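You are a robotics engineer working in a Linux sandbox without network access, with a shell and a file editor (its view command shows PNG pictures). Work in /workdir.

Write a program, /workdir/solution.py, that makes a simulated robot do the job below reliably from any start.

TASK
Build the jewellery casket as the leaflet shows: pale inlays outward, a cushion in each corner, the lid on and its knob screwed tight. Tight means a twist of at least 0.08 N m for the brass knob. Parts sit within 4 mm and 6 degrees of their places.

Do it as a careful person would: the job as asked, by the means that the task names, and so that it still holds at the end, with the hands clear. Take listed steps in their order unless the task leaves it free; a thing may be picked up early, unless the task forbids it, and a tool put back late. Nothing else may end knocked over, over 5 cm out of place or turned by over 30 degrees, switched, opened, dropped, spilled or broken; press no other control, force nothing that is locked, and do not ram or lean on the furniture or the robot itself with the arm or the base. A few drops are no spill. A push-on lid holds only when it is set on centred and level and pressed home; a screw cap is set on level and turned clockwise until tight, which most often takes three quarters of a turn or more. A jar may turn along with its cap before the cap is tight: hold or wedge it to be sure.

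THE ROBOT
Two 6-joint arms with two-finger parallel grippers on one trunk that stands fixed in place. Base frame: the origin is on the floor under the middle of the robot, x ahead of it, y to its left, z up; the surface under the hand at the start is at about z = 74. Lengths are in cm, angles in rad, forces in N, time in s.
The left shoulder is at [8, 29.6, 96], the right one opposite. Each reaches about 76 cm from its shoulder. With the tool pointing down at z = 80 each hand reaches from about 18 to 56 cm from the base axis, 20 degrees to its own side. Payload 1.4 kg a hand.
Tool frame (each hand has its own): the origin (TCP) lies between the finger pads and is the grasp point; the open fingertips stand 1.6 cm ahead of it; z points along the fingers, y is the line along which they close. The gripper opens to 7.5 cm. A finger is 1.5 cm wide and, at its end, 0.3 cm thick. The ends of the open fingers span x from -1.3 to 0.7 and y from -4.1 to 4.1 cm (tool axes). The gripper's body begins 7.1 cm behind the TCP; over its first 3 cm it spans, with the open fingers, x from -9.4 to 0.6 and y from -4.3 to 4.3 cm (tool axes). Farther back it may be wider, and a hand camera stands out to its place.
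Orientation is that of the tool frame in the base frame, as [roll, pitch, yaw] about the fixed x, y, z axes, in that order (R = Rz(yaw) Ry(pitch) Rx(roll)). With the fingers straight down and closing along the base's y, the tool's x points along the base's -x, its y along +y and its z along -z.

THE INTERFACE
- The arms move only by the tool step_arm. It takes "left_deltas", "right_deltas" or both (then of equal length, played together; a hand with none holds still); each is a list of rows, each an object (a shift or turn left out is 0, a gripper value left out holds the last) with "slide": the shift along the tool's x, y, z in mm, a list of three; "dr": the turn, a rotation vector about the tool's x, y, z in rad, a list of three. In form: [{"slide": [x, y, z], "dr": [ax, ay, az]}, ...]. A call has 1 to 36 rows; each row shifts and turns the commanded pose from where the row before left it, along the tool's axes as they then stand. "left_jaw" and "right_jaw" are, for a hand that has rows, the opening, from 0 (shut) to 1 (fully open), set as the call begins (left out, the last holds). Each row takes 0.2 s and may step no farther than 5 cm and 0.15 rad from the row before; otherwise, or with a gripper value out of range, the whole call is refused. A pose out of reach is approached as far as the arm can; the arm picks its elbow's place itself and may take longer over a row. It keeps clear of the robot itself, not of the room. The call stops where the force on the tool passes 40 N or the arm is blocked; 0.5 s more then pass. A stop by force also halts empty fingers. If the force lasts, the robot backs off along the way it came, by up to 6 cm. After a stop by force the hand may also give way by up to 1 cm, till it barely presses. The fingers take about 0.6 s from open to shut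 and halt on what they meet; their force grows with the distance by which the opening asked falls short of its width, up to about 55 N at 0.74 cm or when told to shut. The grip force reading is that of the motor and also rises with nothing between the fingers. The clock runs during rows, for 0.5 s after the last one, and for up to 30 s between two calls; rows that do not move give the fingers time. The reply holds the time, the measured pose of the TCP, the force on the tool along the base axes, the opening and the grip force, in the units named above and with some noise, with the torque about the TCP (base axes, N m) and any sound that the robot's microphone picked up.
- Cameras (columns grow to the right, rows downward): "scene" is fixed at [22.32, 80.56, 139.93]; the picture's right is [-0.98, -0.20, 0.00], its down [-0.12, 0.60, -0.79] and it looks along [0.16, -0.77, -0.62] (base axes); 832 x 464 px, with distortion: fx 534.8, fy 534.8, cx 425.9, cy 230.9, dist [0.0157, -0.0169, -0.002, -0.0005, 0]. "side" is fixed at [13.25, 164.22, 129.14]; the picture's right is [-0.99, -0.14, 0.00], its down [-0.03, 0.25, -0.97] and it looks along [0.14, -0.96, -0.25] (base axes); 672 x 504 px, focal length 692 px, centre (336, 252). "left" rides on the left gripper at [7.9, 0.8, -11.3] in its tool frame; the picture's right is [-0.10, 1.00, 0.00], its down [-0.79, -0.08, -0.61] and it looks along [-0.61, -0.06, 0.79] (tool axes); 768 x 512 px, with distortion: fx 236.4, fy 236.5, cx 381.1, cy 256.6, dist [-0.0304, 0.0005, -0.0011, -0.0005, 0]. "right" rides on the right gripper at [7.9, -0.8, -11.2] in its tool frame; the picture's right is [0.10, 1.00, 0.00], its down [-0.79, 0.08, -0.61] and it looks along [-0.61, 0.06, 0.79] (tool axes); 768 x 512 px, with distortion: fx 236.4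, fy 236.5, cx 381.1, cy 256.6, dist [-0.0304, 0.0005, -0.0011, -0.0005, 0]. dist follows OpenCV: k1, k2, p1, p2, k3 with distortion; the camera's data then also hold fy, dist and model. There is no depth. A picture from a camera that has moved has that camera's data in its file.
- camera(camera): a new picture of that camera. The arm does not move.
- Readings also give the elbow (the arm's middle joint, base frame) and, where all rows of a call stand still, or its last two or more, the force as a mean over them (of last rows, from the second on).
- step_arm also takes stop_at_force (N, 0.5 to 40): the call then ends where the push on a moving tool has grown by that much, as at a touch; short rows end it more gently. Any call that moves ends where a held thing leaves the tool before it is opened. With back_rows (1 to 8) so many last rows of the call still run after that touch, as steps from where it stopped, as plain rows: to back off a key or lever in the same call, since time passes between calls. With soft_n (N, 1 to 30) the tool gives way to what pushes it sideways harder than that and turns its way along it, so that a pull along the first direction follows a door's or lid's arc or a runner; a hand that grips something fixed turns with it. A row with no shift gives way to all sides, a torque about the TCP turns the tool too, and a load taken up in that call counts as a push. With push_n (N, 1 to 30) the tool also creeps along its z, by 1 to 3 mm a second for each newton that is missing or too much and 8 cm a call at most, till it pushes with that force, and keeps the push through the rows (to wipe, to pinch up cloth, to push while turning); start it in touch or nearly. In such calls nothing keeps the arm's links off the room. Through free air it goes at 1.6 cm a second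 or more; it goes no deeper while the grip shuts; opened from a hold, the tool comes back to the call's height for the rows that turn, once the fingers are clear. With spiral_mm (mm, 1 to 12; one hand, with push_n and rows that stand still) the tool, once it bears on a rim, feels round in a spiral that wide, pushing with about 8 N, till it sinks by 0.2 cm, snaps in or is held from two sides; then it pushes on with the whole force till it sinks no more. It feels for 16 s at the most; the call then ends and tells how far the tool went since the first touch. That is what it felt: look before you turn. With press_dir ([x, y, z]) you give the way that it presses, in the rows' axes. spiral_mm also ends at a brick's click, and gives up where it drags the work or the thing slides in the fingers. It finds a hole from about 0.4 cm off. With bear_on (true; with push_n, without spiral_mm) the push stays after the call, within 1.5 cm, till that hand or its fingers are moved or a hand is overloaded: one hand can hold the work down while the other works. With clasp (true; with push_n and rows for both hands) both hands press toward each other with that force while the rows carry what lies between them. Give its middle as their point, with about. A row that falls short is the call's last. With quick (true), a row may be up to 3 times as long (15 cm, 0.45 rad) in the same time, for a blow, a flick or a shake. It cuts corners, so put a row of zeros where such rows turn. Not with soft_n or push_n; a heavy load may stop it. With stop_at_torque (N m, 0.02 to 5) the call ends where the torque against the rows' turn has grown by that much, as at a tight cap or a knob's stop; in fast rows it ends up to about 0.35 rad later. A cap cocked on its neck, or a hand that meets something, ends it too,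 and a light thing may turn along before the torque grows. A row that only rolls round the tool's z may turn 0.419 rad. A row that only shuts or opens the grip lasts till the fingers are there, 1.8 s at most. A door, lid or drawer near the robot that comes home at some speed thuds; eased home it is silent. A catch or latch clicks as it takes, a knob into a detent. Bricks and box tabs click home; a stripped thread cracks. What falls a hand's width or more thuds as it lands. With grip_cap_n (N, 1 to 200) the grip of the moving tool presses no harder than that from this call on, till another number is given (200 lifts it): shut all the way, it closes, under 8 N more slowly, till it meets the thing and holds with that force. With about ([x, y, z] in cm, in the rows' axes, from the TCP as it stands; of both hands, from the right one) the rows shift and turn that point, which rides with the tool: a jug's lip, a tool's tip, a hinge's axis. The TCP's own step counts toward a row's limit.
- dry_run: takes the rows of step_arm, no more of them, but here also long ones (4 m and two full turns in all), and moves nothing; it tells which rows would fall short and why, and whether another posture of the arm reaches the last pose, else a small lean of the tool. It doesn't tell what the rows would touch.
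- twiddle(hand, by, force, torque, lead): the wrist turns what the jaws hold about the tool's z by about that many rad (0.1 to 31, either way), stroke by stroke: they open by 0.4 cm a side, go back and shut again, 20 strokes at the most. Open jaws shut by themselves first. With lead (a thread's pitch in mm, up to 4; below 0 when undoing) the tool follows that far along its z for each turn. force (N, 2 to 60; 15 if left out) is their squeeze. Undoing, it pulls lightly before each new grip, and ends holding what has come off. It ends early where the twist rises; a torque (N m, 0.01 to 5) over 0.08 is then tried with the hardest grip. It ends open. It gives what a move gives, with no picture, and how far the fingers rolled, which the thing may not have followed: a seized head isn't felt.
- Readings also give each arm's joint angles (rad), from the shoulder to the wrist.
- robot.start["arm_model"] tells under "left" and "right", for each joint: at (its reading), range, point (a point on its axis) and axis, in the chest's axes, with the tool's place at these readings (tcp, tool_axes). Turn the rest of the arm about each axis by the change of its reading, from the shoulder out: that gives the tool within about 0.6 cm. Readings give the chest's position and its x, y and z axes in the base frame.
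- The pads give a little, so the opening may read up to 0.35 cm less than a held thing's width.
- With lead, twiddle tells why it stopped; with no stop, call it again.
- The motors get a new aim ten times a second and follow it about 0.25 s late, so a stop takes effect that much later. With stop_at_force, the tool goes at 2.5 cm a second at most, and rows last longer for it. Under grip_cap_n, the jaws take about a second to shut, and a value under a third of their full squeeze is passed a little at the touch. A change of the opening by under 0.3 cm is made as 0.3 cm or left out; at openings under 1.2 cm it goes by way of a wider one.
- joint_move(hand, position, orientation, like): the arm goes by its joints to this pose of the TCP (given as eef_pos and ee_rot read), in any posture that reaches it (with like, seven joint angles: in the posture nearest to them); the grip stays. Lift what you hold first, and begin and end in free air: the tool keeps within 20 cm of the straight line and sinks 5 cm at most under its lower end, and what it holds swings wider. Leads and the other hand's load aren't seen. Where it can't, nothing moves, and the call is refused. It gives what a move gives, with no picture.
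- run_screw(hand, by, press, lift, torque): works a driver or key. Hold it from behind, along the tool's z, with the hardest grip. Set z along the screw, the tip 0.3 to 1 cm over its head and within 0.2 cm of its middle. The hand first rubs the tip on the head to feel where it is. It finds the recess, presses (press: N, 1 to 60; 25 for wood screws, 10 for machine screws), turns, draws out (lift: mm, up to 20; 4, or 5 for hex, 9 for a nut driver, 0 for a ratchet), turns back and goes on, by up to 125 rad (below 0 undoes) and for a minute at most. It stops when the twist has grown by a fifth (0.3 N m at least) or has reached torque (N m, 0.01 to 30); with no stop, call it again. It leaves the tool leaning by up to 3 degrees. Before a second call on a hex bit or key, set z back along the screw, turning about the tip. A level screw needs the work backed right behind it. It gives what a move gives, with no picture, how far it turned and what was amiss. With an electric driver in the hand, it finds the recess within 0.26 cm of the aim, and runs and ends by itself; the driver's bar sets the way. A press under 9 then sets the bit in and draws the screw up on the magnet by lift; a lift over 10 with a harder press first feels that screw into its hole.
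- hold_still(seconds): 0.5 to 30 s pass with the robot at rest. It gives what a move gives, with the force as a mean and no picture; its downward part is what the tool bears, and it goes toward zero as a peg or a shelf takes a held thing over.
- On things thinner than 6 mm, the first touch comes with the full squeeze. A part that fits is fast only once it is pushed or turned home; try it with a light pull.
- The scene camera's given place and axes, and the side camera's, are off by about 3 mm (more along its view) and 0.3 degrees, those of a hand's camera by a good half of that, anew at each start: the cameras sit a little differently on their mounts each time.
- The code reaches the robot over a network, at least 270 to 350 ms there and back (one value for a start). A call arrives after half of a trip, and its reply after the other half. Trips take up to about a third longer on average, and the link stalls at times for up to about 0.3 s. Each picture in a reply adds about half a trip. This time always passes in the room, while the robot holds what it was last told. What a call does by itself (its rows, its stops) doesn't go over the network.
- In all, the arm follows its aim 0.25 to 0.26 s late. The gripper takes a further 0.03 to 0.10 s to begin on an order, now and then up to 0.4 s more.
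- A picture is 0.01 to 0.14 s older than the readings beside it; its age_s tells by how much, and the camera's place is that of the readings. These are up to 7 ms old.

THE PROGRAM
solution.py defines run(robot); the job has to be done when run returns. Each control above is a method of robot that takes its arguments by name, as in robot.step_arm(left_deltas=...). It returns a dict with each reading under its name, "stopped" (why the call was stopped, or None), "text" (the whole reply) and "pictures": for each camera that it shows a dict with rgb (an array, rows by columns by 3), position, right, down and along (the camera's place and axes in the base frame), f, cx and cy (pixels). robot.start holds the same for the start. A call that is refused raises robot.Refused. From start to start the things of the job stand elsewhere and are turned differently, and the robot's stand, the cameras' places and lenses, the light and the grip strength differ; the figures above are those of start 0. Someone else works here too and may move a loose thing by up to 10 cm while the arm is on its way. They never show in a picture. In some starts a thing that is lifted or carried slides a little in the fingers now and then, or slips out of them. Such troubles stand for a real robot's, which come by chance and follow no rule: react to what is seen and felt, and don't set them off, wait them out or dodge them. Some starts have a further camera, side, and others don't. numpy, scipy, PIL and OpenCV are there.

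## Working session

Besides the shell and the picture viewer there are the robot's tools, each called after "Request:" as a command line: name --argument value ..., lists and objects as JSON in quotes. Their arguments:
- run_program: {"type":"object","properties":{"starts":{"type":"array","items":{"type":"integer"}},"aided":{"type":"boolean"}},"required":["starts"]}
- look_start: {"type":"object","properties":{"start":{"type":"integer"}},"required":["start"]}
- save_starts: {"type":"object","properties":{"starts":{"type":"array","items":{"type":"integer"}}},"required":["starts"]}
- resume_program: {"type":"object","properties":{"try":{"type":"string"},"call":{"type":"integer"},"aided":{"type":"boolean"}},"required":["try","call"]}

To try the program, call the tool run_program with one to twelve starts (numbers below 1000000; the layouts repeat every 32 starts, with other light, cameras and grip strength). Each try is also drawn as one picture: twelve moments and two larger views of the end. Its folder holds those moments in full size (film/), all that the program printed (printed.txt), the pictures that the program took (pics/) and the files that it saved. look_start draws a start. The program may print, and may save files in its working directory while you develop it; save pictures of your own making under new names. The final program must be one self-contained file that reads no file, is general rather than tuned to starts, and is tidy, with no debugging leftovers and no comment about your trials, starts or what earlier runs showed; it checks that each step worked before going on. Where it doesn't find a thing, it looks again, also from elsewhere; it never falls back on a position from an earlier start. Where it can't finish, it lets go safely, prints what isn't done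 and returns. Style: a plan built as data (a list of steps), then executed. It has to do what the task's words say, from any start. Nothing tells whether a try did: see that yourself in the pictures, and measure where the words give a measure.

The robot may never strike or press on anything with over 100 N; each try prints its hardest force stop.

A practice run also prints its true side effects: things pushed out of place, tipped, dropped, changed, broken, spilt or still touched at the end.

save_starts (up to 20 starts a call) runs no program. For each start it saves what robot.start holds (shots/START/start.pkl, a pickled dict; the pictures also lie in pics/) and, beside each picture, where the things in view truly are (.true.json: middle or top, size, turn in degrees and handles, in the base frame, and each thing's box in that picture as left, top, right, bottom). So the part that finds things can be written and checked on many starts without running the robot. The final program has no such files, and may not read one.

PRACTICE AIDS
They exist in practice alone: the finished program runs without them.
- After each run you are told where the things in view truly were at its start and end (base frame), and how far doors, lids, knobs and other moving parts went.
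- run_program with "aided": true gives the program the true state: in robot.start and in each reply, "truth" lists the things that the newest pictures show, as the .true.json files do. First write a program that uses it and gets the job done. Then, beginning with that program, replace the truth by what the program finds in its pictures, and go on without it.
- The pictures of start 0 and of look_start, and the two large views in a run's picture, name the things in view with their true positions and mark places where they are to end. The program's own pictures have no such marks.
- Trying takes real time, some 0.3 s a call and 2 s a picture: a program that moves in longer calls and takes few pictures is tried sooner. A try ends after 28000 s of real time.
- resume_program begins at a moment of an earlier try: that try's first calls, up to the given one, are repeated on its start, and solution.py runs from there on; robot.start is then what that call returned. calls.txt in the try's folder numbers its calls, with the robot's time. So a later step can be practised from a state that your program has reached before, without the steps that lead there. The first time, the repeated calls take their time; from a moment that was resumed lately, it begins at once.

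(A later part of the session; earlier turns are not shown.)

```bash
cd /workdir && ls && ls runs | tail -14 && cat dev/tol051.py && wc -l src/*.py solution.py
```

```text
a1.py
a2.py
a3.py
a4.py
a5.py
a6.py
a7.py
a8.py
build.py
crop.py
dev
pics
rect.py
resume.json
runs
shots
solution.py
src
start0
t1.py
t10.py
t11.py
t12.py
t2.py
t3.py
t4.py
t5.py
t6.py
t7.py
t8.py
t9.py
truth.py
v
050_start7033
050_start7036
051_start8001
051_start8004
051_start8007
051_start8008
051_start8009
051_start8011
051_start8012
051_start8015
051_start8017
051_start8019
051_start8026
051_start8031
from tol050 import check
R={
8001:dict(p=[(47.5,-17.1,178),(59.4,-1.6,-2),(48.2,-1.1,88),(58.7,-17.6,-93)],L=[(47.8,-9.1,-92),(59.1,-9.6,87)],s=[(53.9,-1.4,177),(53.1,-17.4,-3)],d=[(53.4,-9.4,-93)],x=[(53.3,-11.9,-3),(53.6,-6.8,-3)],c=[(56.1,-4.5,177),(50.5,-14.5,178),(50.2,-3.9,80),(56,-14.6,2)],l=[(53.3,-9.5,-92)]),
8004:dict(p=[(64.1,-2.2,-89),(52.5,13.6,91),(63.8,13.8,1),(52.8,-2.4,-179)],L=[(64,5.8,91),(52.6,5.7,-89)],s=[(58.4,-2.3,1),(58.1,13.8,-179)],d=[(58.3,5.7,-89)],x=[(58.3,3.1,1),(58.3,8.3,1)],c=[(60.6,11,-179),(55.4,.6,-87),(61.2,.4,90)],l=[(58.3,5.7,-91)]),
8007:dict(p=[(50.6,2,-90),(39.3,18.1,90),(39.3,2,180),(50.6,18,0)],L=[(50.6,10,90),(39.3,10.1,-90)],s=[(44.9,2,0),(45,18,180)],d=[(44.9,10,-90)],x=[(45,7.4,0),(45,12.7,0)],c=[(47.4,15.4,-90),(47.7,4.8,0),(42.2,4.6,88)],l=[(44.9,10,-92)]),
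8008:dict(p=[(54.2,3.7,0),(42.8,-12.3,-180),(54.1,-12.3,-91),(42.8,3.8,89)],L=[(42.8,-4.2,-90),(54.2,-4.3,90)],s=[(48.5,3.7,179),(48.4,-12.3,0)],d=[(48.5,-4.3,-90)],x=[(48.5,-6.8,-1),(48.5,-1.6,-1)],c=[(45.7,.8,-1),(50.9,-9.7,90),(51,.9,3),(45.7,-9.7,179)],l=[(48.5,-4.3,-92)]),
8009:dict(p=[(39.4,-13,180),(50.6,3,0),(39.4,3,90),(50.6,-13,-90)],L=[(50.6,-5,90),(39.4,-5,-90)],s=[(45,3,180),(44.9,-13,0)],d=[(45,-5,-90)],x=[(45,-2.4,0),(45,-7.6,0)],c=[(42.2,.3,-87),(47.6,-10.3,-91),(42.2,-10.4,90),(47.5,.4,180)],l=[(44.9,-5.1,-90)]),
8011:dict(p=[(58.6,8.3,-1),(47.3,8.6,88),(58.2,-7.7,-92),(46.9,-7.4,179)],L=[(47.1,.6,-91),(58.4,.3,89)],s=[(52.6,-7.6,-2),(53,8.5,178)],d=[(52.8,.5,-91)],x=[(52.7,-2.1,-2),(52.9,3.1,-2)],c=[(55.5,5.5,0),(50.6,6,-91),(49.8,-4.8,-2),(55.2,-5,-92)],l=[(52.8,.5,-93)]),
8012:dict(p=[(42.8,3.8,88),(54.2,3.6,-1),(53.8,-12.4,-92),(42.5,-12.2,179)],L=[(42.7,-4.1,-92),(54,-4.5,88)],s=[(48.4,3.7,178),(48,-12.3,-2)],d=[(48.2,-4.3,-91)],x=[(48.2,-6.9,-2),(48.3,-1.7,-2)],c=[(45.6,.8,178),(50.7,-9.8,-2),(50.8,1,-87),(45.3,-9.6,179)],l=[(48.4,-4.3,-94)]),
8015:dict(p=[(53.8,-12.7,-92),(42.9,3.7,88),(54.3,3.3,-2),(42.4,-12.3,179)],L=[(42.7,-4.3,-92),(54,-4.7,88)],s=[(48.7,3.5,178),(48,-12.5,-2)],d=[(48.3,-4.5,-92)],x=[(48.2,-7.1,-2),(48.4,-1.9,-2)],c=[(51,.9,87),(50.9,-10,-4),(45.4,-9.8,-2)],l=[(48.3,-4.5,-94)]),
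8017:dict(p=[(42.6,-12.1,179),(42.8,3.9,89),(54,3.8,-1),(53.8,-12.2,-91)],L=[(42.7,-4,-91),(53.9,-4.2,89)],s=[(48.5,3.9,179),(48.1,-12.2,-1)],d=[(48.3,-4.1,-91)],x=[(48.3,-6.7,-1),(48.3,-1.5,-1)],c=[(50.7,-9.6,90),(45.7,1,-179),(45.5,-9.6,0),(51.1,1.1,-91)],l=[(48.3,-4.2,-92)]),
8019:dict(p=[(59.3,-1.2,-1),(47.9,-.9,89),(47.6,-17,179),(58.9,-17.2,-92)],L=[(47.8,-8.9,-91),(59.1,-9.2,89)],s=[(53.7,-1,179),(53.2,-17.1,-1)],d=[(53.4,-9.1,-92)],x=[(53.3,-11.7,-2),(53.5,-6.5,-1)],c=[(50.9,-3.6,88),(55.9,-14.5,0),(56.1,-3.9,-90),(50.5,-14.2,90)],l=[(53.4,-9.1,-93)]),
8026:dict(p=[(39.4,13.1,89),(50.7,13,0),(39.3,-2.9,179),(50.6,-3,-90)],L=[(50.7,4.9,89),(39.3,5.1,-91)],s=[(44.9,-3,-1),(45.1,13,179)],d=[(45,5,-91)],x=[(45,7.6,0),(45,2.4,0)],c=[(47.4,-.3,1),(42.1,-.4,0),(47.7,10.4,-179)],l=[(45,5,-93)]),
8031:dict(p=[(43.1,8,88),(54.1,-8.3,-92),(42.8,-8,180),(54.5,7.7,-1)],L=[(42.9,0,-91),(54.3,-.3,89)],s=[(48.7,7.9,178),(48.4,-8.2,-2)],d=[(48.6,-.1,-91)],x=[(48.5,-2.7,-1),(48.6,2.5,-1)],c=[(46.1,5,-1),(51.3,4.9,89),(45.6,-5.5,86),(51.4,-5.4,88)],l=[(48.6,-.2,-94)]),
}
if __name__=='__main__':
    for st,r in R.items(): check(st,r)
   200 src/arm.py
    45 src/devtools.py
   343 src/find.py
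    98 src/geom.py
   281 src/hand.py
   264 src/job.py
    76 src/kit.py
   308 src/plan.py
    89 src/room.py
   300 src/see.py
   114 src/solid.py
   635 src/work.py
  2646 solution.py
  5399 total
```

```bash
cd /workdir && cat src/job.py
```

```text
from work import *

# ---------------------------------------------------------------- the job

# What is done, to which part, and to how many of it: the leaflet's steps in their order, with the mat slid
# within easy reach once the posts stand, and slid back at the end.
PLAN = [('secure', 'post', 4), ('clear', 'mat', 1), ('draw', 'mat', 1), ('fit', 'post', 4), ('review', 'post', 4),
        ('fit', 'long panel', 2), ('fit', 'short panel', 2), ('fit', 'long divider', 1), ('fit', 'cross divider', 2),
        ('fit', 'cushion', 4), ('square', 'cushion', 4), ('fit', 'lid', 1), ('fit', 'knob', 1), ('tighten', 'knob', 1),
        ('fit', 'lid with knob', 1), ('push_back', 'mat', 1)]
# The actions that no later one depends on: the job goes on if one of them fails.
AIDS = ('secure', 'clear', 'draw', 'square')
# Where each hand looks over its side of the bench from: x, y from the base, z, yaw and pitch.
LOOKOUTS = np.array([(-14, 22, 98, 0, 0), (-9, 24, 93, -75, 0), (-14, 4, 94, 15, 10), (-6, 2, 92, -60, 5)])
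# How they are varied from one survey to the next.
ELSEWHERE = np.array([(0, 0, 0, 0, 0), (5, 8, -1, 20, 10), (-4, -3, 2, -20, -5)])
# Where a hand looks down on the seated posts from: x, y from the base.
OVER_THE_BASE = [(-1, 0), (3, 2), (8, -2)]
# How much trouble one step may take before it is given up.
PATIENCE = 10


class Job:
    def __init__(self, robot):
        self.robot, self.world, self.hands, self.busy = robot, None, [], []
        self.surveys, self.troubled = 0, None

    def begin(self):
        """Finds the bench and everything on it."""
        for _ in range(3):
            S = find_bench(View(self.robot.camera(camera='scene')['pictures']['scene']))
            if S is not None:
                break
        else:
            raise Trouble('the mat is not found')
        self.world = World(S)
        self.hands = [Hand(self.robot, side, self.world) for side in ('left', 'right')]
        self.busy = list(self.hands)
        views = self.survey()
        self.world.bodies.append(find_leaflet(S, views, self.world.bodies))
        self.search(views)

    def use(self, hand):
        """Gets every other hand out of the way."""
        for other in self.busy:
            if other is not hand:
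                other.travel(frame((27, other.sense * 47, 100), downward(other.sense * 0.3)), 88)
        self.busy = [hand] if hand else []

    def survey(self):
        """Pictures of the whole bench, from the fixed camera and from both hands."""
        world = self.world
        self.use(None)
        views = [self.hands[0].overview()]
        for hand in self.hands[::-1]:
            self.use(hand)
            for x, y, z, yaw, pitch in LOOKOUTS + ELSEWHERE[self.surveys % len(ELSEWHERE)]:
                place = (np.clip(world.S[0, 3] + x, 30, 44), world.S[1, 3] + hand.sense * y, z)
                with suppress(Unreachable):
                    hand.travel(hand.raised(frame(place, downward(hand.sense * yaw * DEG, pitch * DEG))), 88)
                    views.append(hand.look())
        self.surveys += 1
        return [view for view in views if view.sure]

    def search(self, views):
        """Looks in the views for the parts whose places are not known: anywhere if strewn, else where they are kept."""
        world = self.world
        for name, count in STREWN.items():
            missing = count - sum(b.name == name for b in world.bodies)
            if missing:
                world.bodies += find_loose(world.S, views, world.bodies, name, KINDS[name].shape, missing)
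        for body in kit_as_laid_out(world.S)[2:]:
            known = [b for b in world.bodies if b.shape is body.shape]
            missing = len(known) < len(KINDS[body.name].seats) and all(apart(body.T, b.T)[0] > 1 for b in known)
            if missing and merit(body, views, world.bodies + [body]) > 0.28:
                world.bodies.append(body)

    def find_all(self, *names):
        """Searches the bench anew if the place of any strewn part of these names is not known."""
        if any(sum(b.name == name for b in self.world.bodies) < STREWN.get(name, 0) for name in names):
            self.search(self.survey())

    def miss(self, name):
        """Forgets what was known of the loose parts of that name, and searches the bench anew."""
        for body in self.world.loose(name):
            body.barred = []
            if name in STREWN:
                self.world.bodies.remove(body)
        self.search(self.survey())
        raise Missing(f'no {name} is found that a hand can bring to its place')

    def make(self, move):
        """Carries a move out, with a second, wider go at placing a part that is still in the hand."""
        note('move', move.hand.side, move.body.middle(), move.target[:3, 3], move.final, move.body.skew / DEG, 'tool', Rotation.from_matrix((move.target @ move.pinch)[:3, :3] @ DOWN).as_euler('xyz') / DEG)  # dev
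        self.use(move.hand)
        try:
            pick(move.hand, move.body, move.pinch)
            try:
                place(move)
            except Trouble as trouble:
                if isinstance(trouble, Unreachable) or not move.hand.held:
                    raise
                note('TROUBLE (again)', trouble)  # dev
                move.hand.rise()
                place(move, SECOND_GO)
        except Unreachable:
            move.body.barred.append((move.hand, move.pinch))
            raise

    def fit(self, name, count):
        """Brings one part of that name into its seat, or nearer to it; true once so many are seated."""
        if len(self.world.fitted(name)) >= count:
            return True
        checkpoint(self, name)  # dev
        self.find_all(name)
        self.make(choose(self.hands, self.world.loose(name)) or self.miss(name))

    def review(self, name, count):
        """Looks from above whether the posts face each other with their grooves; true if so, else it seats them anew."""
        if not self.fit(name, count):
            return False
        checkpoint(self, 'review')  # dev
        world, hand, views = self.world, self.hands[0], []
        self.use(hand)
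        for x, y in OVER_THE_BASE:
            with suppress(Unreachable):
                hand.travel(hand.raised(frame(world.S[:3, 3] + (x, y, 86), downward())), jaw=1.5)
                views.append(hand.look())
        for post in world.fitted(name):
            check_grooves(world, post, [view for view in views if view.sure])
        return len(world.fitted(name)) == count

    def secure(self, name, _):
        """Seats one part that would topple on the sliding mat; true once no more can be seated as the mat lies."""
        checkpoint(self, name)  # dev
        self.find_all(name)
        move = choose(self.hands, self.world.loose(name))
        return not move or self.make(move)

    def clear(self, *_):
        """Takes one part out of the way that the mat will slide; true once that way is clear."""
        world = self.world
        if working_shift(world).any():
            self.find_all(*STREWN)
        bodies = in_the_way(world, working_shift(world))
        if not bodies:
            return True
        checkpoint(self, bodies[0].name)  # dev
        self.make(next(filter(None, (shelve(self.hands, body) for body in bodies)), None) or self.miss(bodies[0].name))

    def slide(self, shift):
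        """Slides the mat, and searches anew for things that lay against it or may have toppled."""
        world = self.world
        checkpoint(self, 'mat')  # dev
        hand, T = best_haul(self.hands, shift)
        self.use(hand)
        before = world.S
        unsteady = world.loose('post') + [b for b in world.loose('cushion') if not world.rides(b) and b.T[2, 2] < 0.99]
        try:
            haul(hand, T, shift)
        finally:
            self.use(None)
            track_bench(hand, (T + world.S - before)[:3, 3])
        world.bodies = [b for b in world.bodies if b not in unsteady]
        if unsteady:
            self.search(self.survey())

    def draw(self, *_):
        """Draws the mat within easy reach of both hands; true once it is there, or if its way is not clear."""
        shift = working_shift(self.world)
        return not shift.any() or in_the_way(self.world, shift) or self.slide(shift)

    def push_back(self, *_):
        """Pushes the mat back, all but a little way that keeps it off the leaflet; true once it is there."""
        way = apply(self.world.table.T, MAT_MIDDLE) - apply(self.world.S, MAT_MIDDLE)
        return np.linalg.norm(way) < 3.3 or self.slide(way - 1.5 * X)

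    def square(self, name, _):
        """Looks at each seated cushion, and turns one that lies askew till it is square with its corner."""
        checkpoint(self, 'square')  # dev
        for cushion in self.world.fitted(name):
            hand, askew = min(self.hands, key=lambda hand: np.linalg.norm(hand.chain.base - cushion.middle())), False
            self.use(hand)
            with suppress(Unreachable):
                for tries_left in range(4, -1, -1):
                    askew = lies_askew(hand, cushion)
                    if not askew or not tries_left:
                        break
                    hand, poses = best_twirl(self.hands, cushion)
                    self.use(hand)
                    twirl(hand, poses)
            if askew:
                print('A cushion does not lie quite square in its corner.')
        return True

    def tighten(self, name, count):
        """Screws the knob tight, from when on it is one part with the lid."""
        if not self.fit(name, count):
            return False
        checkpoint(self, 'tighten')  # dev
        (lid,), (knob,) = self.world.fitted('lid'), self.world.fitted(name)
        hand, *stroke = best_stroke(self.hands, knob)
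        self.use(hand)
        try:
            screw(hand, knob, *stroke)
        finally:
            hand.set_jaw(3.8)
        hand.rise()
        self.world.bodies.remove(knob)
        lid.name = 'lid with knob'
        check_lid(hand, lid)
        return True

    def recover(self):
        """Gets the hands clear and empty, if there has been a trouble."""
        for hand in self.busy if self.troubled else ():
            if not hand.held and hand.squeeze > 3:
                hand.set_jaw(hand.gap + 1.2)
            hand.rise()
            if hand.held:
                put_down(hand)
        self.troubled = None

    def carry_out(self, action, name, count):
        """Works at a step of the plan till it is done, starting afresh after each trouble."""
        patience = PATIENCE / (1 + (action in AIDS))
        while patience > 0:
            try:
                self.recover()
                if getattr(self, action)(name, count):
                    return
                patience -= 0.3
            except Trouble as trouble:
                note('TROUBLE', trouble)  # dev
                self.troubled, patience = trouble, patience - trouble.weight
                if not isinstance(trouble, Replan):
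                    print(f'Setback in "{action} {name}": {trouble}.')
        if action not in AIDS:
            raise self.troubled or Trouble(f'the {name} takes too many moves')

    def withdraw(self):
        """Sets down whatever is still held, leaves the mat where it was, and takes the hands away from the work."""
        for action in self.recover, lambda: self.world and self.carry_out(*PLAN[-1]), lambda: self.use(None):
            with suppress(Trouble, self.robot.Refused):
                action()


def run(robot):
    robot = Spy(robot)  # dev
    job, steps = Job(robot), list(PLAN)
    try:
        if restore(job, robot): Job.begin = lambda self: None  # dev
        job.begin()
        while steps:
            job.carry_out(*steps[0])
            steps.pop(0)
        note('DONE')  # dev
    except Exception as trouble:
        import traceback; note('GIVEUP' if isinstance(trouble, Trouble) else 'CRASH', traceback.format_exc().replace('\n', ' | ')[-700:])  # dev
        job.troubled = trouble
        print(f'Stopped, since {trouble}. Not done:', ', '.join(f'{action} {name}' for action, name, _ in steps))
    finally:
        job.withdraw()
        robot.save()  # dev
```

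```bash
cd /workdir && cat src/work.py
```

```text
from plan import *

# ---------------------------------------------------------------- taking and placing parts

# The play of a part in its seat, and the height from which one that is well inside drops home by itself.
CLEARANCE, SEATED = 0.055, 0.8
# How far a held part may have shifted and turned in the fingers between two looks.
IN_HAND = [0.06, 0.04, 0.05, 0.006, 0.01, 0.008]
# In each go at a seat: how far it may be seen amiss, and how much better a part must fit to count as slid in the fingers.
FIRST_GO, SECOND_GO = (0.045, 0.18), (0.12, 0.02)
# The grip under which the fingers slip round a tight knob, and the twist that shows it to be tight (N, N m).
TWIST_GRIP, TIGHT = 16, 0.11
# The opening at which the fingertips stand on a cushion's top, and how far a cushion may seem turned.
TIPS_APART, CUSHION_LEEWAY = 2.7, 4.5 * DEG


class Search:
    """Where a seat may truly be against where it is seen: across, along and turned, in its own frame.

    An error in height shifts it along the line of sight, which runs so far sideways for each unit that it falls.
    """

    def __init__(self, half, doubt, run):
        draws = np.random.default_rng(0).standard_t(3, (1500, 4))
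        self.guesses = draws[:, :3] * (doubt, doubt, min(0.025 / half[1], 0.015))
        self.guesses[:, :2] += doubt * (0.45 + 0.75 * draws[:, 3:]) * run
        self.half, self.weight = half, np.ones(len(draws))

    def chance(self, tried, blur):
        """For each attempt and each guess, how likely the part is to go in."""
        off = np.abs(tried[:, None] - self.guesses)
        excess = off[..., :2] + off[..., 2:] * self.half[::-1] - CLEARANCE
        return (0.5 - 0.5 * np.tanh(excess / blur)).prod(-1)

    def best(self):
        options = self.guesses[:300] * (1, 1, 0.7)
        return options[(self.chance(options, 0.04) @ self.weight).argmax()]

    def blocked(self, tried):
        self.weight *= 1 - 0.85 * self.chance(tried[None], 0.025)[0]


def fit_in_place(body, views, bodies, sigma):
    """Fits a part that should be at rest close to a known pose; gives how well the views bear it out."""
    align(body, views, bodies, [body], sigma, (6, 3, 2))
    return merit(body, views, bodies)


def hides_felt(view, body, bodies):
    """Whether the felt that lies behind a body is indeed hidden."""
    lo, hi = body.shape.bounds
    P, eye = apply(body.T, lo + (hi - lo) * grid(*[np.arange(0.15, 0.9, 0.1)] * 3)), view.T[:3, 3]
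    P, others = P[view.shows(P)], [b for b in bodies if b is not body]
    length, material, _, _ = cast(others, eye, P - eye)
    P = P[(material == FELT) & (length > 1)]
    return len(P) < 20 or view.sample(view.project(P)[None], felt_and_velvet(view))[0, :, 0].mean() < 0.55


def steer_by(hand, view, body):
    """Where nothing of the bench is in sight, a part that has kept its place tells where the hand truly is."""
    seen = Body(body.name, body.shape, body.T)
    worth = best_fit(seen, [view], [seen], [body.T], scatter(1.5), [1, 1, 1, 0.01, 0.01, 0.01])
    note('steered', worth, twist(body.T, seen.T) * MM)  # dev
    if worth > 0.2:
        view.T = body.T @ inv(seen.T) @ view.T
        hand.calibration.learn(hand.q, hand.slack, view.T @ inv(hand.mount))


def inspect(hand, body):
    """Looks at a part from close by, and puts its pose right."""
    world, view, before, grooves = hand.world, hand.look(), body.T, body.grooves
    if fallen(body) and not view.sure:
        steer_by(hand, view, body)
    if body.name in STREWN:
        refine(world.S, body, [view], world.bodies, span=0.45 if view.sure else 1.35)
        if body.merit < 0.2:
            other, rest = Body(body.name, body.shape, before), [b for b in world.bodies if b is not body]
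            refine(world.S, other, [view], rest + [other], resting_poses(world.S, other, rest, True), 1.35)
            if other.merit > max(0.21, body.merit + 0.12):
                body.T, body.merit, body.grooves = other.T, other.merit, other.grooves
        # A thing that a search has found again where it was doubted is there, however poorly it shows from here.
        there = (body.merit > 0.03 or agreement(body, [view], world.bodies)[1] < 15
                 or any(apart(before, T)[0] < 0.8 for T in world.doubted))
    else:
        sigma = [0.1, 0.1, 0.01, 0.002, 0.002 if body.shape is LID else 0.03, 0.02]
        body.merit = fit_in_place(body, [view], world.bodies, sigma)
        there = hides_felt(view, body, world.bodies)
    note('inspect', body.name, there, body.merit, body.grooves, agreement(body, [view], world.bodies)[1], twist(before, body.T) * MM, body=body)  # dev
    if not there:
        world.bodies.remove(body)
        world.doubted.append(before)
        raise Trouble(f'the {body.name} is not where it was seen')
    distance, angle = apart(before, body.T)
    if body.merit < (0.15 if distance > 0.6 else 0.03):
        body.T, body.grooves = before, grooves
    elif distance > 1.5 or angle > 0.3:
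        raise Replan(f'the {body.name} lies otherwise than it seemed')


def fit_held(hand, sigma, margin=None):
    """Looks how the held part lies in the hand; sigma is along and about the tool's axes at the pads.

    Given a margin, it also searches along the pads, and believes a place there that fits better by so much.
    """
    check_grip(hand)
    body, bodies, views = hand.held, hand.world.bodies, [hand.look(), hand.overview()]
    tool, pad = views[0].tool, inv(hand.grip) @ PAD
    R = pad[:3, :3]
    root = np.block([[R, np.cross(pad[:3, 3], R.T).T], [np.zeros((3, 3)), R]]) * sigma
    worth = fit_in_place(body, views, bodies, root)
    if body.name == 'cushion':
        onto_button(body, views[0], bodies)
    if body.name == 'knob' and worth < 0.12:
        # It may have slid along the pads, which takes both views to tell.
        seen, along_pads = body.T, scatter(1.05)[:, [0, 2, 1]] @ tool[:3, :3].T
        if best_fit(body, views, bodies, [seen], along_pads, root) < 0.25 or merit(body, views[1:], bodies) < 0.15:
            body.T = seen
        note('slid', merit(body, views, bodies), twist(seen, body.T) * MM)  # dev
    if margin:
        seen, across = body.T, unit(np.cross(body.middle() - views[0].T[:3, 3], tool[:3, 1]))
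        if best_fit(body, views, bodies, [seen], np.outer(np.arange(-7, 8) / 10, across), root) < worth + margin:
            body.T = seen
        note('searched', merit(body, views, bodies), twist(seen, body.T) * MM)  # dev
    note('held', worth, twist(hand.grip @ pad, inv(tool) @ body.T @ pad) * MM, body=body)  # dev
    hand.grip = inv(tool) @ body.T
    return views


def pick(hand, body, pinch):
    """Takes a part and lifts it clear."""
    kind = kind_of(body)

    def goal():
        pose = skewed(body.T, pinch, body.skew)
        lean, _ = stance(hand, kind, pose, pinch, (0, 1.5), pinch[:3, 3])
        return leant(hand, pose, (pinch @ PAD)[:3, 3], lean) @ pinch

    hand.rebase()
    hand.set_jaw(kind.opening + 2 * abs(body.skew))
    hand.travel(hand.raised(goal()))
    inspect(hand, body)
    hand.go(hand.raised(goal(), apply(body.T, body.shape.P)[:, 2].max() + 0.5), step=1.2)
    inspect(hand, body)
    T = goal()
    hand.go(shifted(T, 0.2 * (body.name == 'lid') * Z), step=0.8)
    hand.nudge(T, within=0.1, landing=False)
    if body.name == 'lid' or hand.tool[2, 3] < T[2, 3] - 0.25:
        hand.swing(T[2, 3] - hand.tool[2, 3] - 0.35 * (body.name == 'lid'), np.eye(4))
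        hand.relax()
    hand.look()
    if body_distance(T) < 3 and np.linalg.norm((hand.tool - T)[:2, 3]) > 0.35:
        raise Unreachable(f'the {hand.side} hand is held off the {body.name}')
    pad, lean = inv(hand.tool) @ body.T @ pinch @ PAD, apart(body.T @ pinch, T)[1]
    if kind.thin and lean > 3 * DEG:
        # A hard grip would wedge a leaning board in its slot: it is drawn out lightly first.
        hand.set_jaw(0, 3)
        outward = unit((T[:3, 2] - body.T[:3, :3] @ pinch[:3, 2]) * (1, 1, 0))
        hand.go(shifted(hand.tool, 1.8 * Z + 0.25 * outward), step=0.06, free=False)
        note('drawn', lean / DEG, hand.gap, hand.squeeze)  # dev
    hand.set_jaw(0, kind.force)
    if not kind.fits(hand.gap):
        hand.set_jaw(kind.opening)
        if body.name in STREWN:
            hand.world.bodies.remove(body)
        raise Trouble(f'the fingers did not close on the {body.name}')
    squared = frame(pad[:3, 3] * (1, 0, 1), ry(np.arctan2(pad[0, 2], pad[2, 2])))
    hand.hold(body, squared @ inv(pinch @ PAD))
    hand.go(shifted(hand.tool, 1.5 * Z), step=0.5, free=False)
    hand.rise()
    views = fit_held(hand, [0.1, 0.05, 0.08 + lean / 2, 0.01, 0.01, 0.015])
    if body.name == 'post' and body.skew and upright(body.T) and merit(body, views, hand.world.bodies) < 0.15:
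        raise Replan('the post has not come square between the fingers')


def aim(hand, seat, level, views):
    """The seat as the parts that take the held one at that level truly stand."""
    world, gates = hand.world, KINDS[hand.held.name].gates
    _, name, points = ([gates[0]] + [gate for gate in gates if gate[0] > level - 0.4])[-1]
    if not name:
        return seat
    points, shifts = apply(seat, np.c_[points, np.full(len(points), gates[0][0])]), []
    for point in points:
        host = min(world.fitted(name), key=lambda b: np.linalg.norm(b.middle() - point))
        if views[0].sure:
            sigma = [0.03, 0.03, 0.005, 0.003, 0.003, 0.025 / host.shape.bounds[1, 1]]
            fit_in_place(host, views, world.bodies, sigma)
        shifts.append(apply(host.T @ inv(host.seat), point) - point)
    arms, shifts = (points - points.mean(0)) * (1, 1, 0), np.array(shifts) * (1, 1, 0)
    turn = np.cross(arms, shifts)[:, 2].sum() / ((arms ** 2).sum() + 1e-6)
    note('aim', name, shifts[:, :2].ravel() * 10, turn / DEG)  # dev
    return twisted(seat, np.r_[shifts.mean(0), 0, 0, turn])


def height(hand, seat):
    """How far the highest end of the held part's lower edge is above the seat."""
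    ends = hand.held.shape.bounds[1, 1] * np.array([-Y, Y])
    return apply(hand.tool @ hand.grip, ends)[:, 2].max() - seat[2, 3]


def check_grip(hand):
    """Makes sure that the fingers still have what they took."""
    body = hand.held
    if hand.gap < kind_of(body).width and not kind_of(body).fits(hand.gap):
        hand.held, hand.load = None, np.zeros(3)
        hand.world.bodies.remove(body)
        raise Trouble(f'the {body.name} has slipped from the fingers')


def sink(hand, seat, rider):
    """Lowers the held part into its seat for as long as it follows; gives the height at which it stays."""
    for _ in range(8):
        level = max(height(hand, seat) - 1.4, -0.45)
        hand.go(shifted(seat, level * Z) @ inv(rider), step=0.3, free=False)
        note('sink', level, height(hand, seat), hand.force)  # dev
        if level < -0.4 or height(hand, seat) > level + 0.6:
            break
    hand.look(learn=False)
    return hand.held.T[2, 3] - seat[2, 3]


def shake_down(hand, seat, rider, level):
    """Sinks the held part; where it sticks well inside, it is lifted a little and let down at places round about."""
    left = sink(hand, seat, rider)
    for k in range(1, 15):
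        if SEATED < left < level - 1.1:
            aside = shifted(seat, 0.09 * np.sqrt(k) * rz(2.4 * k) @ X)
            hand.go(shifted(aside, (left + 0.5) * Z) @ inv(rider), step=0.3, free=False)
            left = sink(hand, aside, rider)
            note('shaken', k, left * 10, twist(np.eye(4), inv(seat) @ hand.held.T) * MM)  # dev
    return left


def hover(hand, seat, level, slant):
    """Brings the held part just over a level above its seat; gives the seat as it is seen from there."""
    for _ in range(2):
        J = hand.chain.jacobian(hand.q, hand.grip[:3, 3])
        hand.go(shifted(seat, level * Z + 0.6 * J[:3, 1] / J[2, 1]) @ inv(hand.grip @ slant), step=0.4)
        hand.rebase(if_astray=True)
        target = aim(hand, seat, level, fit_held(hand, IN_HAND))
        if apart(hand.held.T @ slant, shifted(target, level * Z))[0] < 1.5:
            break
    return target


def insert(hand, seat, doubt, margin):
    """Feels the held part into its seat: sets it down where the seat most likely is, till it goes in."""
    body, kind = hand.held, KINDS[hand.held.name]
    level, half = kind.gates[0][0], body.shape.bounds[1, :2] if body.name != 'post' else np.full(2, 0.43)
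    lean, _ = stance(hand, kind, seat, inv(hand.grip), (0, level + 0.8), np.zeros(3))
    slant = inv(leant(hand, seat, np.zeros(3), lean)) @ seat
    hand.travel(shifted(seat, (level + 1.6) * Z) @ inv(hand.grip @ slant))
    sight = -apply(inv(shifted(seat, level * Z)), fit_held(hand, IN_HAND, margin)[0].T[:3, 3] - 1.6 * Z)
    search = Search(half, doubt, sight[:2] / -sight[2] * (body.name == 'post'))
    bias, target, misfits = np.zeros(3), None, 0
    note('insert', body.name, 'lean', lean / DEG, 'q', hand.q)  # dev
    for attempt in range(20):
        if target is None or attempt % 6 == 0:
            target = hover(hand, seat, level, slant)
        entry, rider, wish = shifted(target, level * Z), hand.grip @ slant, search.best()
        x, y, yaw = wish - bias
        hand.nudge(entry @ frame((x, y, 0), rz(yaw)), rider, 0.03 + 0.002 * half[1], half[1])
        hand.swing(-height(hand, entry) - 0.7, rider)
        check_grip(hand)
        read = twist(np.eye(4), inv(entry) @ hand.tool @ rider)  # dev
        landed = twist(np.eye(4), inv(entry) @ hand.look(learn=False).tool @ rider)
        note('landed', 'wish', wish * (10, 10, 57), 'seen', landed * MM, 'read', read[:3] * 10, body=body)  # dev
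        before, top = height(hand, entry), landed[2] + kind.thin * half[1] * abs(landed[3])
        if top > -0.33:
            hand.swing(-1.2 if kind.thin else -1.5, rider)
        given = before - height(hand, entry)
        entered = given > 0.35 or top - given < -0.33
        left = level + landed[2]
        if entered:
            left = sink(hand, target, rider) if lean else shake_down(hand, target, rider, level)
        note('pushed', given * 10)  # dev
        if entered: note('sunk', attempt, left * 10, twist(np.eye(4), inv(target) @ body.T) * MM, body=body)  # dev
        if left < min(SEATED, level - 0.35) or lean and left < level - 0.45:
            return left
        if entered:
            hand.go(shifted(hand.tool, max(level + 0.8 - left, 0.6) * Z), step=0.3, free=False)
            target, misfits = None, misfits + 1
            if misfits > 1:
                break
        elif 0.25 < landed[2] < 1.5:
            # It has touched down early, so it has slid down in the fingers.
            hand.grip, target = inv(hand.tool) @ shifted(hand.tool @ hand.grip, -landed[2] * Z), None
        search.blocked(landed[[0, 1, 5]])
        bias += (landed[[0, 1, 5]] - wish).clip(-0.15, 0.15) / min(attempt + 2, 4)
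    raise Trouble(f'the {body.name} does not go in')


def lower(hand, T):
    """Brings the held part down onto bare felt."""
    hand.travel(shifted(T, 1.5 * Z) @ inv(hand.grip))
    fit_held(hand, IN_HAND)
< truncated lines 296-341 >
...if high < -0.55 and body.merit < 0.1:
        hand.world.bodies.remove(body)
        raise Trouble(f'the {body.name} has not stayed where it was put')


def bed_down(hand, cushion, seat):
    """Feels whether a cushion lies flat in its corner; if it is caught on a divider, it is pushed down on that side."""
    top, inward = apply(seat, CUSHION_TALL * Z), -outward(hand.world, seat)
    for depth in 1, 2, 2.8, None:
        if press(hand, cushion, top + 0.6 * inward) < 0.3:
            return
        for turn in (0.8, -0.8) if depth else ():
            press(hand, cushion, top + 1.2 * rz(turn) @ inward, depth)
    print('A cushion does not lie flat in its corner.')


def lies_askew(hand, cushion):
    """Looks straight down on a seated cushion, and tells whether it lies turned in its corner."""
    eye = apply(cushion.seat, (CUSHION_TALL + 17) * Z)
    poses = pinches([eye], range(-180, 180, 30), (-10, 0), hand.mount[:3, 3] - 1.2 * X)
    pose = min(poses, key=lambda T: min(strain(hand, T), 99) + apart(hand.tool, T)[1])
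    hand.travel(hand.raised(pose), jaw=TIPS_APART)
    view = hand.look()
    if not view.sure or onto_rim(cushion, view, hand.world.bodies) < 0.45:
        cushion.T = cushion.seat
    return apart(cushion.T, cushion.seat)[1] > CUSHION_LEEWAY


def best_twirl(hands, cushion):
    """The hand and the poses by which open fingertips best turn a cushion, which follows about half way, square."""
    world, options, out = hands[0].world, [], outward(hands[0].world, cushion.seat)
    top, turn = apply(cushion.T, CUSHION_TALL * Z), np.clip(1.6 * twist(cushion.T, cushion.seat)[5], -0.45, 0.45)
    cloud = world.cloud(top, [cushion], 20)
    for T, inset in product(pinches([np.zeros(3)], range(-180, 180, 15), range(0, 31, 5), (0.1, 0, 1.6)), (0.3, 0.6)):
        poses = [frame(top - inset * out, rz(share * turn)) @ T for share in np.linspace(0, 1, 7)]
        room = min(world.room(pose, TIPS_APART, TIPS_APART, cloud)[0] for pose in poses[::6])
        options += [(max(strain(hand, shifted(pose, z * Z)) for pose in poses[::6] for z in (0, 2))
                     + 60 * (1 + T[2, 2]) + (0.35 / room) ** 2 + 8 * inset, hand, poses) for hand in hands if room > 0.08]
    cost, hand, poses = min(options, key=lambda option: option[0], default=(np.inf, None, None))
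    if np.isinf(cost):
        raise Unreachable('no hand can turn the cushion')
    note('twirl', cost, hand.side, turn / DEG, (poses[0][:3, 3] - top) * 10, Rotation.from_matrix(poses[0][:3, :3] @ DOWN).as_euler('xyz') / DEG)  # dev
    return hand, poses


def twirl(hand, poses):
    """Sets the tips of the open fingers down at the first pose, and bears lightly on them through the others."""
    hand.rebase()
    hand.travel(hand.raised(poses[0]), jaw=TIPS_APART)
    hand.look()
    hand.go(shifted(poses[0], 0.8 * Z), step=0.6)
    hand.look()
    hand.nudge(poses[0], within=0.05)
    hand.swing(poses[0][2, 3] - hand.tool[2, 3] - 0.3, np.eye(4))
    start, hand.load = hand.tool, -2 * Z
    note('bearing', twist(poses[0], start) * MM, hand.force)  # dev
    try:
        hand.follow([shifted(T @ inv(poses[0]) @ start, -0.15 * Z) for T in poses], free=False)
    finally:
        hand.load = np.zeros(3)
    note('twirled', twist(poses[0], hand.tool) * MM, hand.force)  # dev
    hand.relax()
    hand.rise()


def start_thread(hand, seat):
    """Lets the held knob down over its stud and gives it a first turn."""
    level = KINDS['knob'].gates[0][0]
    hand.travel(shifted(seat, (level + 1.6) * Z) @ inv(hand.grip))
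    fit_held(hand, IN_HAND)
    for x, y in (0, 0), (0, 0), (0.2, 0), (-0.2, 0), (0, 0.2), (0, -0.2):
        target = hover(hand, seat, level, np.eye(4))
        hand.nudge(shifted(target, (x, y, level)), hand.grip, 0.05)
        hand.swing(-height(hand, target) - 0.5, hand.grip)
        view, knob = hand.look(learn=False), hand.held
        note('landed', twist(target, knob.T) * MM, body=knob)  # dev
        early, sight = knob.T[2, 3] - target[2, 3] - level, knob.middle() - view.T[:3, 3]
        if early < -0.07:
            turns = [target @ frame(0.2 * Z, rz(-angle * DEG)) @ inv(hand.grip) for angle in range(5, 46, 5)]
            return hand.follow([T for T in turns if strain(hand, T) < np.inf] or turns[:1], free=False)
        if early > 0.2:
            # It hangs lower than it seemed, which the camera cannot tell along its line of sight.
            hand.grip = inv(view.tool) @ shifted(knob.T, unit(sight) * min(early / abs(unit(sight)[2]), 0.9))
    raise Trouble('the knob does not go onto its stud')


def knob_height(hand, knob):
    """Looks how high the knob stands on its stud."""
    world, view = hand.world, hand.look()
    lid, = world.fitted('lid')
    lid.T = frame((*lid.T[:2, 3], lid.seat[2, 3]), rz(heading(lid.T)))
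    fit_in_place(lid, [view], world.bodies, [0.2, 0.2, 0.01, 0.002, 0.002, 0.04])
    knob.T = lid.T @ frame((LID_TOP + 0.25) * Z)
    knob.merit = fit_in_place(knob, [view], world.bodies, [0.03, 0.03, 0.4, 0.01, 0.01, 0.01])
    note('knob', (knob.T[2, 3] - lid.T[2, 3] - LID_TOP) * 10, knob.merit, 'lid', merit(lid, [view], world.bodies), twist(lid.seat, lid.T) * MM, body=knob)  # dev
    return knob.T[2, 3] - lid.T[2, 3] - LID_TOP


def best_stroke(hands, knob):
    """The hand that turns the knob most easily, its pinch, and the angles at which a stroke begins and ends."""
    world, options, angles = hands[0].world, [], range(-180, 181, 15)
    axis, cloud = frame(knob.T[:3, 3]), world.cloud(knob.T[:3, 3], [knob])
    for hand, pinch in product(hands, pinches([2.05 * Z], [0], range(0, 46, 5), (0, 0, 1.1))):
        ring = [axis @ frame(R=rz(angle * DEG)) @ pinch for angle in angles]
        costs = [strain(hand, shifted(T, Z)) for T in ring]
        costs = [cost if cost < 20 and min(world.room(T, 2.4, 3.6, cloud)) > 0.3 else np.inf
                 for cost, T in zip(costs, ring)]
        options += [(max(costs[k:k + n + 1]) + 12 * (1 + pinch[2, 2]) + 24 / n, hand, pinch, angles[k + n], angles[k])
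                    for n in range(2, 9) for k in range(len(angles) - n)]
    cost, *stroke = min(options, key=lambda option: option[0])
    if np.isinf(cost):
        raise Trouble('no hand can turn the knob')
    return stroke


def screw(hand, knob, pinch, first, last):
    """Turns the knob clockwise, stroke by stroke, till it is down and has twice stood up to the twist."""
    lid, = hand.world.fitted('lid')

    def poses(start, end, step=4):
        axis = frame((*(lid.T[:2, 3] + lid.seat[:2, 3]) / 2, lid.seat[2, 3] + LID_TOP))
        angles = np.linspace(start, end, 2 + abs(end - start) // step)[1:]
        return [axis @ frame(R=rz(angle * DEG)) @ pinch for angle in angles]

    note('screw', hand.side, np.arccos(-pinch[2, 2]) / DEG, first, last)  # dev
    hand.travel(shifted(poses(first, first)[0], 2.2 * Z), jaw=3.6)
    knob_height(hand, knob)
    hand.go(poses(first, first)[0], step=0.6)
    start, grip, twists, proofs, down = first, TWIST_GRIP, [], 0, 0
    for k in range(14 * 360 // (first - last)):
        if k % 5 == 4:
            hand.rebase()
        gap = knob_height(hand, knob)
        down += (first - last) * (gap < 0.05 and knob.merit > 0.1)
        if gap < 0.16 and proofs > 1 or down > 1200:
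            return
        hand.set_jaw(0, grip)
        if not KINDS['knob'].fits(hand.gap):
            raise Trouble('the fingers did not close on the knob')
        hand.follow(poses(start, last), free=False)
        twists.append(hand.reply[hand.side + '_torque'][2])
        resisted = twists[-1] - np.median(twists[:-1]) if k > 1 else 0
        proofs += resisted > TIGHT and gap < 0.2
        note('stroke', len(twists), twists[-1], proofs, grip, hand.gap, hand.squeeze, (hand.command - hand.q)[5] * 1e3, hand.force)  # dev
        if resisted < 1.4 * TIGHT and (gap < 0.1 and resisted > TIGHT / 2 or down > 720):
            # The fingers slip too early to prove the twist.
            grip = min(1.3 * grip, 40)
        hand.relax()
        hand.set_jaw(3.6)
        start = last + 30 if resisted > TIGHT else first
        hand.follow(poses(last, start, 7))
    raise Trouble('the knob does not get tight')


def check_lid(hand, lid):
    """Looks whether the lid still sits well; if not, it finds how it lies and counts it as loose."""
    world, views, seat = hand.world, [hand.look(), hand.overview()], lid.seat
    starts = [shifted(seat, z * Z) @ frame(R=rz(yaw * DEG)) for z, turns in ((0, range(-6, 7, 3)), (0.5, range(-30, 10, 3)))
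              for yaw in turns]
    worth = fit_in_place(lid, views, world.bodies, [0.3, 0.3, 0.1, 0.01, 0.01, 0.05])
    if worth < 0.15:
        best_fit(lid, views, world.bodies, starts, scatter(2, 0.2), [0.2, 0.2, 0.2, 0.03, 0.03, 0.03])
    off = twist(seat, lid.T)
    note('lid', worth, merit(lid, views, world.bodies), off * MM, body=lid)  # dev
    if np.hypot(*off[:2]) > 0.22 or abs(off[5]) > 3.5 * DEG or off[2] > 0.2:
        lid.seat = None


def settle(hand, body, target):
    """Looks where a part that was let go at a target has come to rest."""
    world, views = hand.world, [hand.look(), hand.overview()]
    body.T = target
    body.stops.append(target)
    body.merit, seen = fit_in_place(body, views, world.bodies, on_the_ground(target, 0.15, 0.05)), body.T
    note('left', body.name, body.merit, twist(target, seen) * MM, body=body)  # dev
    if body.name == 'post' and body.merit > 0:
        turn_by_grooves(body, views, world.bodies, body.T[:3, :3] @ body.grooves)
        note('grooves', body.grooves, apart(body.T, seen)[1] / DEG)  # dev
        if apart(body.T, seen)[1] > 1:
            raise Replan('the post has its grooves elsewhere than it seemed')


def check_grooves(world, post, views):
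    """Counts a seated post as loose if the views show it turned."""
    post.T = post.seat
    worth = fit_in_place(post, views, world.bodies, on_the_ground(post.seat, 0.05, 0.02))
    if worth > 0:
        for v in views: T = post.T; turn_by_grooves(post, [v], world.bodies, np.zeros(3)); note('  one view', (post.T[:3, :3] @ post.grooves) @ T[:3, :3]); post.T = T  # dev
        turn_by_grooves(post, views, world.bodies, post.T[:3, :3] @ (-0.4, -0.4, 0))
    note('reviewed', worth, post.grooves, apart(post.T, post.seat)[1] / DEG)  # dev
    if apart(post.T, post.seat)[1] > 1:
        post.seat = None


def check_seated(hand, body, seat):
    """Makes sure, by look or by touch, that a part which was let go is in its seat."""
    if body.shape is LID:
        body.T = body.seat = seat
        return check_lid(hand, body)
    if body.name == 'knob':
        if knob_height(hand, body) > 0.75 or body.merit < 0.05:
            body.T = seat if body.merit < 0.05 else body.T
            raise Trouble('the knob has not stayed on its stud')
    elif body.name == 'cushion':
        body.T = seat
        with suppress(Unreachable):
            bed_down(hand, body, seat)
    else:
        settle(hand, body, seat)
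        with suppress(Unreachable):
            press_home(hand, body, seat)
    body.seat = seat


def place(move, wariness=FIRST_GO):
    """Puts the held part at its target, and checks that it stays there."""
    hand, body, target = move.hand, move.body, move.target
    kind, left = kind_of(body), 0
    if not move.final:
        lower(hand, target)
    elif body.name == 'cushion':
        lower_cushion(hand, target)
    elif body.name == 'knob':
        start_thread(hand, target)
    else:
        left = insert(hand, target, *wariness)
    if left > SEATED:
        # The board leans in the mouth of its grooves: pushed upright between loose fingers, it slides down.
        across, sine = target[:3, 0], abs(body.T[:3, 2] @ target[:3, 0])
        way = across * ((target[:3, 3] - apply(hand.tool, PAD[:3, 3])) @ across)
        hand.let_go(kind.width + 0.45 + 1.7 * sine)
        hand.go(shifted(hand.tool, way + 0.3 * unit(way)), step=0.15)
        hand.set_jaw(kind.opening)
    else:
        hand.let_go(kind.opening - 0.7 * move.final)
    hand.rise(hand.world.ceiling() + 0.5)
    (check_seated if move.final else settle)(hand, body, target)


def haul(hand, T, shift):
    """Takes the mat by its holed strip at T, eases its weight and slides it, pulling as hard as that takes."""
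    world = hand.world
    hand.rebase()
    hand.travel(hand.raised(T), jaw=4.4)
    for goal in hand.raised(T, STRIP_Z + 0.6), T:
        hand.look()
        hand.go(goal, step=0.8)
    hand.set_jaw(0)
    start, hand.load = hand.tool, 3 * Z
    try:
        for _ in range(45):
            done = (hand.tool - start)[:3, 3] * (1, 1, 0)
            step = (shift - done) * min(1, 1.5 / np.linalg.norm(shift - done))
            if (shift - done) @ unit(shift) < 0.4 or not 2.3 < hand.gap < 3.5 or np.linalg.norm(hand.load) > 30:
                break
            hand.follow(between(shifted(start, done), shifted(start, done + step), 0.3), free=False)
            hand.load = hand.load + 1.3 * (done + step - (hand.tool - start)[:3, 3]) * (1, 1, 0)
            note('hauled', twist(start, hand.tool) * MM, hand.load, hand.force, hand.gap)  # dev
    finally:
        world.move_bench(shifted(world.S, (hand.tool - start)[:3, 3] * (1, 1, 0)))
        hand.load = np.zeros(3)
        hand.relax()
        hand.set_jaw(4.4)
        hand.rise()


def track_bench(hand, pivot):
    """Looks with the fixed camera how the mat has turned about the point that it was slid by."""
    world, view = hand.world, hand.overview(aligned=False)
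    guess = world.S  # dev
    sigma = [0.5, 0.5, 0.001, 0.0001, 0.0001, 0.03]
    starts = [frame(pivot, rz(angle * DEG)) @ frame(-pivot) @ world.S for angle in np.arange(-15, 15.1, 1.5)]
    best_fit(world.bench, [view], [world.table, world.bench], starts, scatter(1.2, 0.3), sigma)
    for _ in range(2):
        world.move_bench(frame(world.bench.T[:3, 3] * (1, 1, 0), rz(heading(world.bench.T))))
        share, _ = align(world.bench, [view], world.bodies, [world.bench], sigma, (3, 2))
    world.move_bench(frame(world.bench.T[:3, 3] * (1, 1, 0), rz(heading(world.bench.T))))
    note('tracked', share, twist(guess, world.S) * MM, 'S', world.S[:2, 3], heading(world.S) / DEG)  # dev
    if share < 0.4:
        raise Trouble('the mat is not seen where it should be')


def put_down(hand):
    """Stands the held part on bare felt, wherever the hand does so most easily, or else where it was taken from."""
    body, world = hand.held, hand.world
    check_grip(hand)

    def awkwardness(T):
        tool = T @ inv(hand.grip)
        room, above = world.room(tool, hand.gap, kind_of(body).opening, world.cloud(T[:3, 3], [body]))
        return strain(hand, tool) + strain(hand, shifted(tool, 2 * Z)) + 30 * (room < 0.15 or above < 0.1)

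    spots = free_spots(world, body, [frame(R=rz(yaw * DEG)) for yaw in range(0, 360, 30)], 5)
    spot = min([hand.taken_from] + spots, key=lambda T: 25 if T is hand.taken_from else awkwardness(T))
    place(Move(hand, body, inv(hand.grip), spot, False))
```

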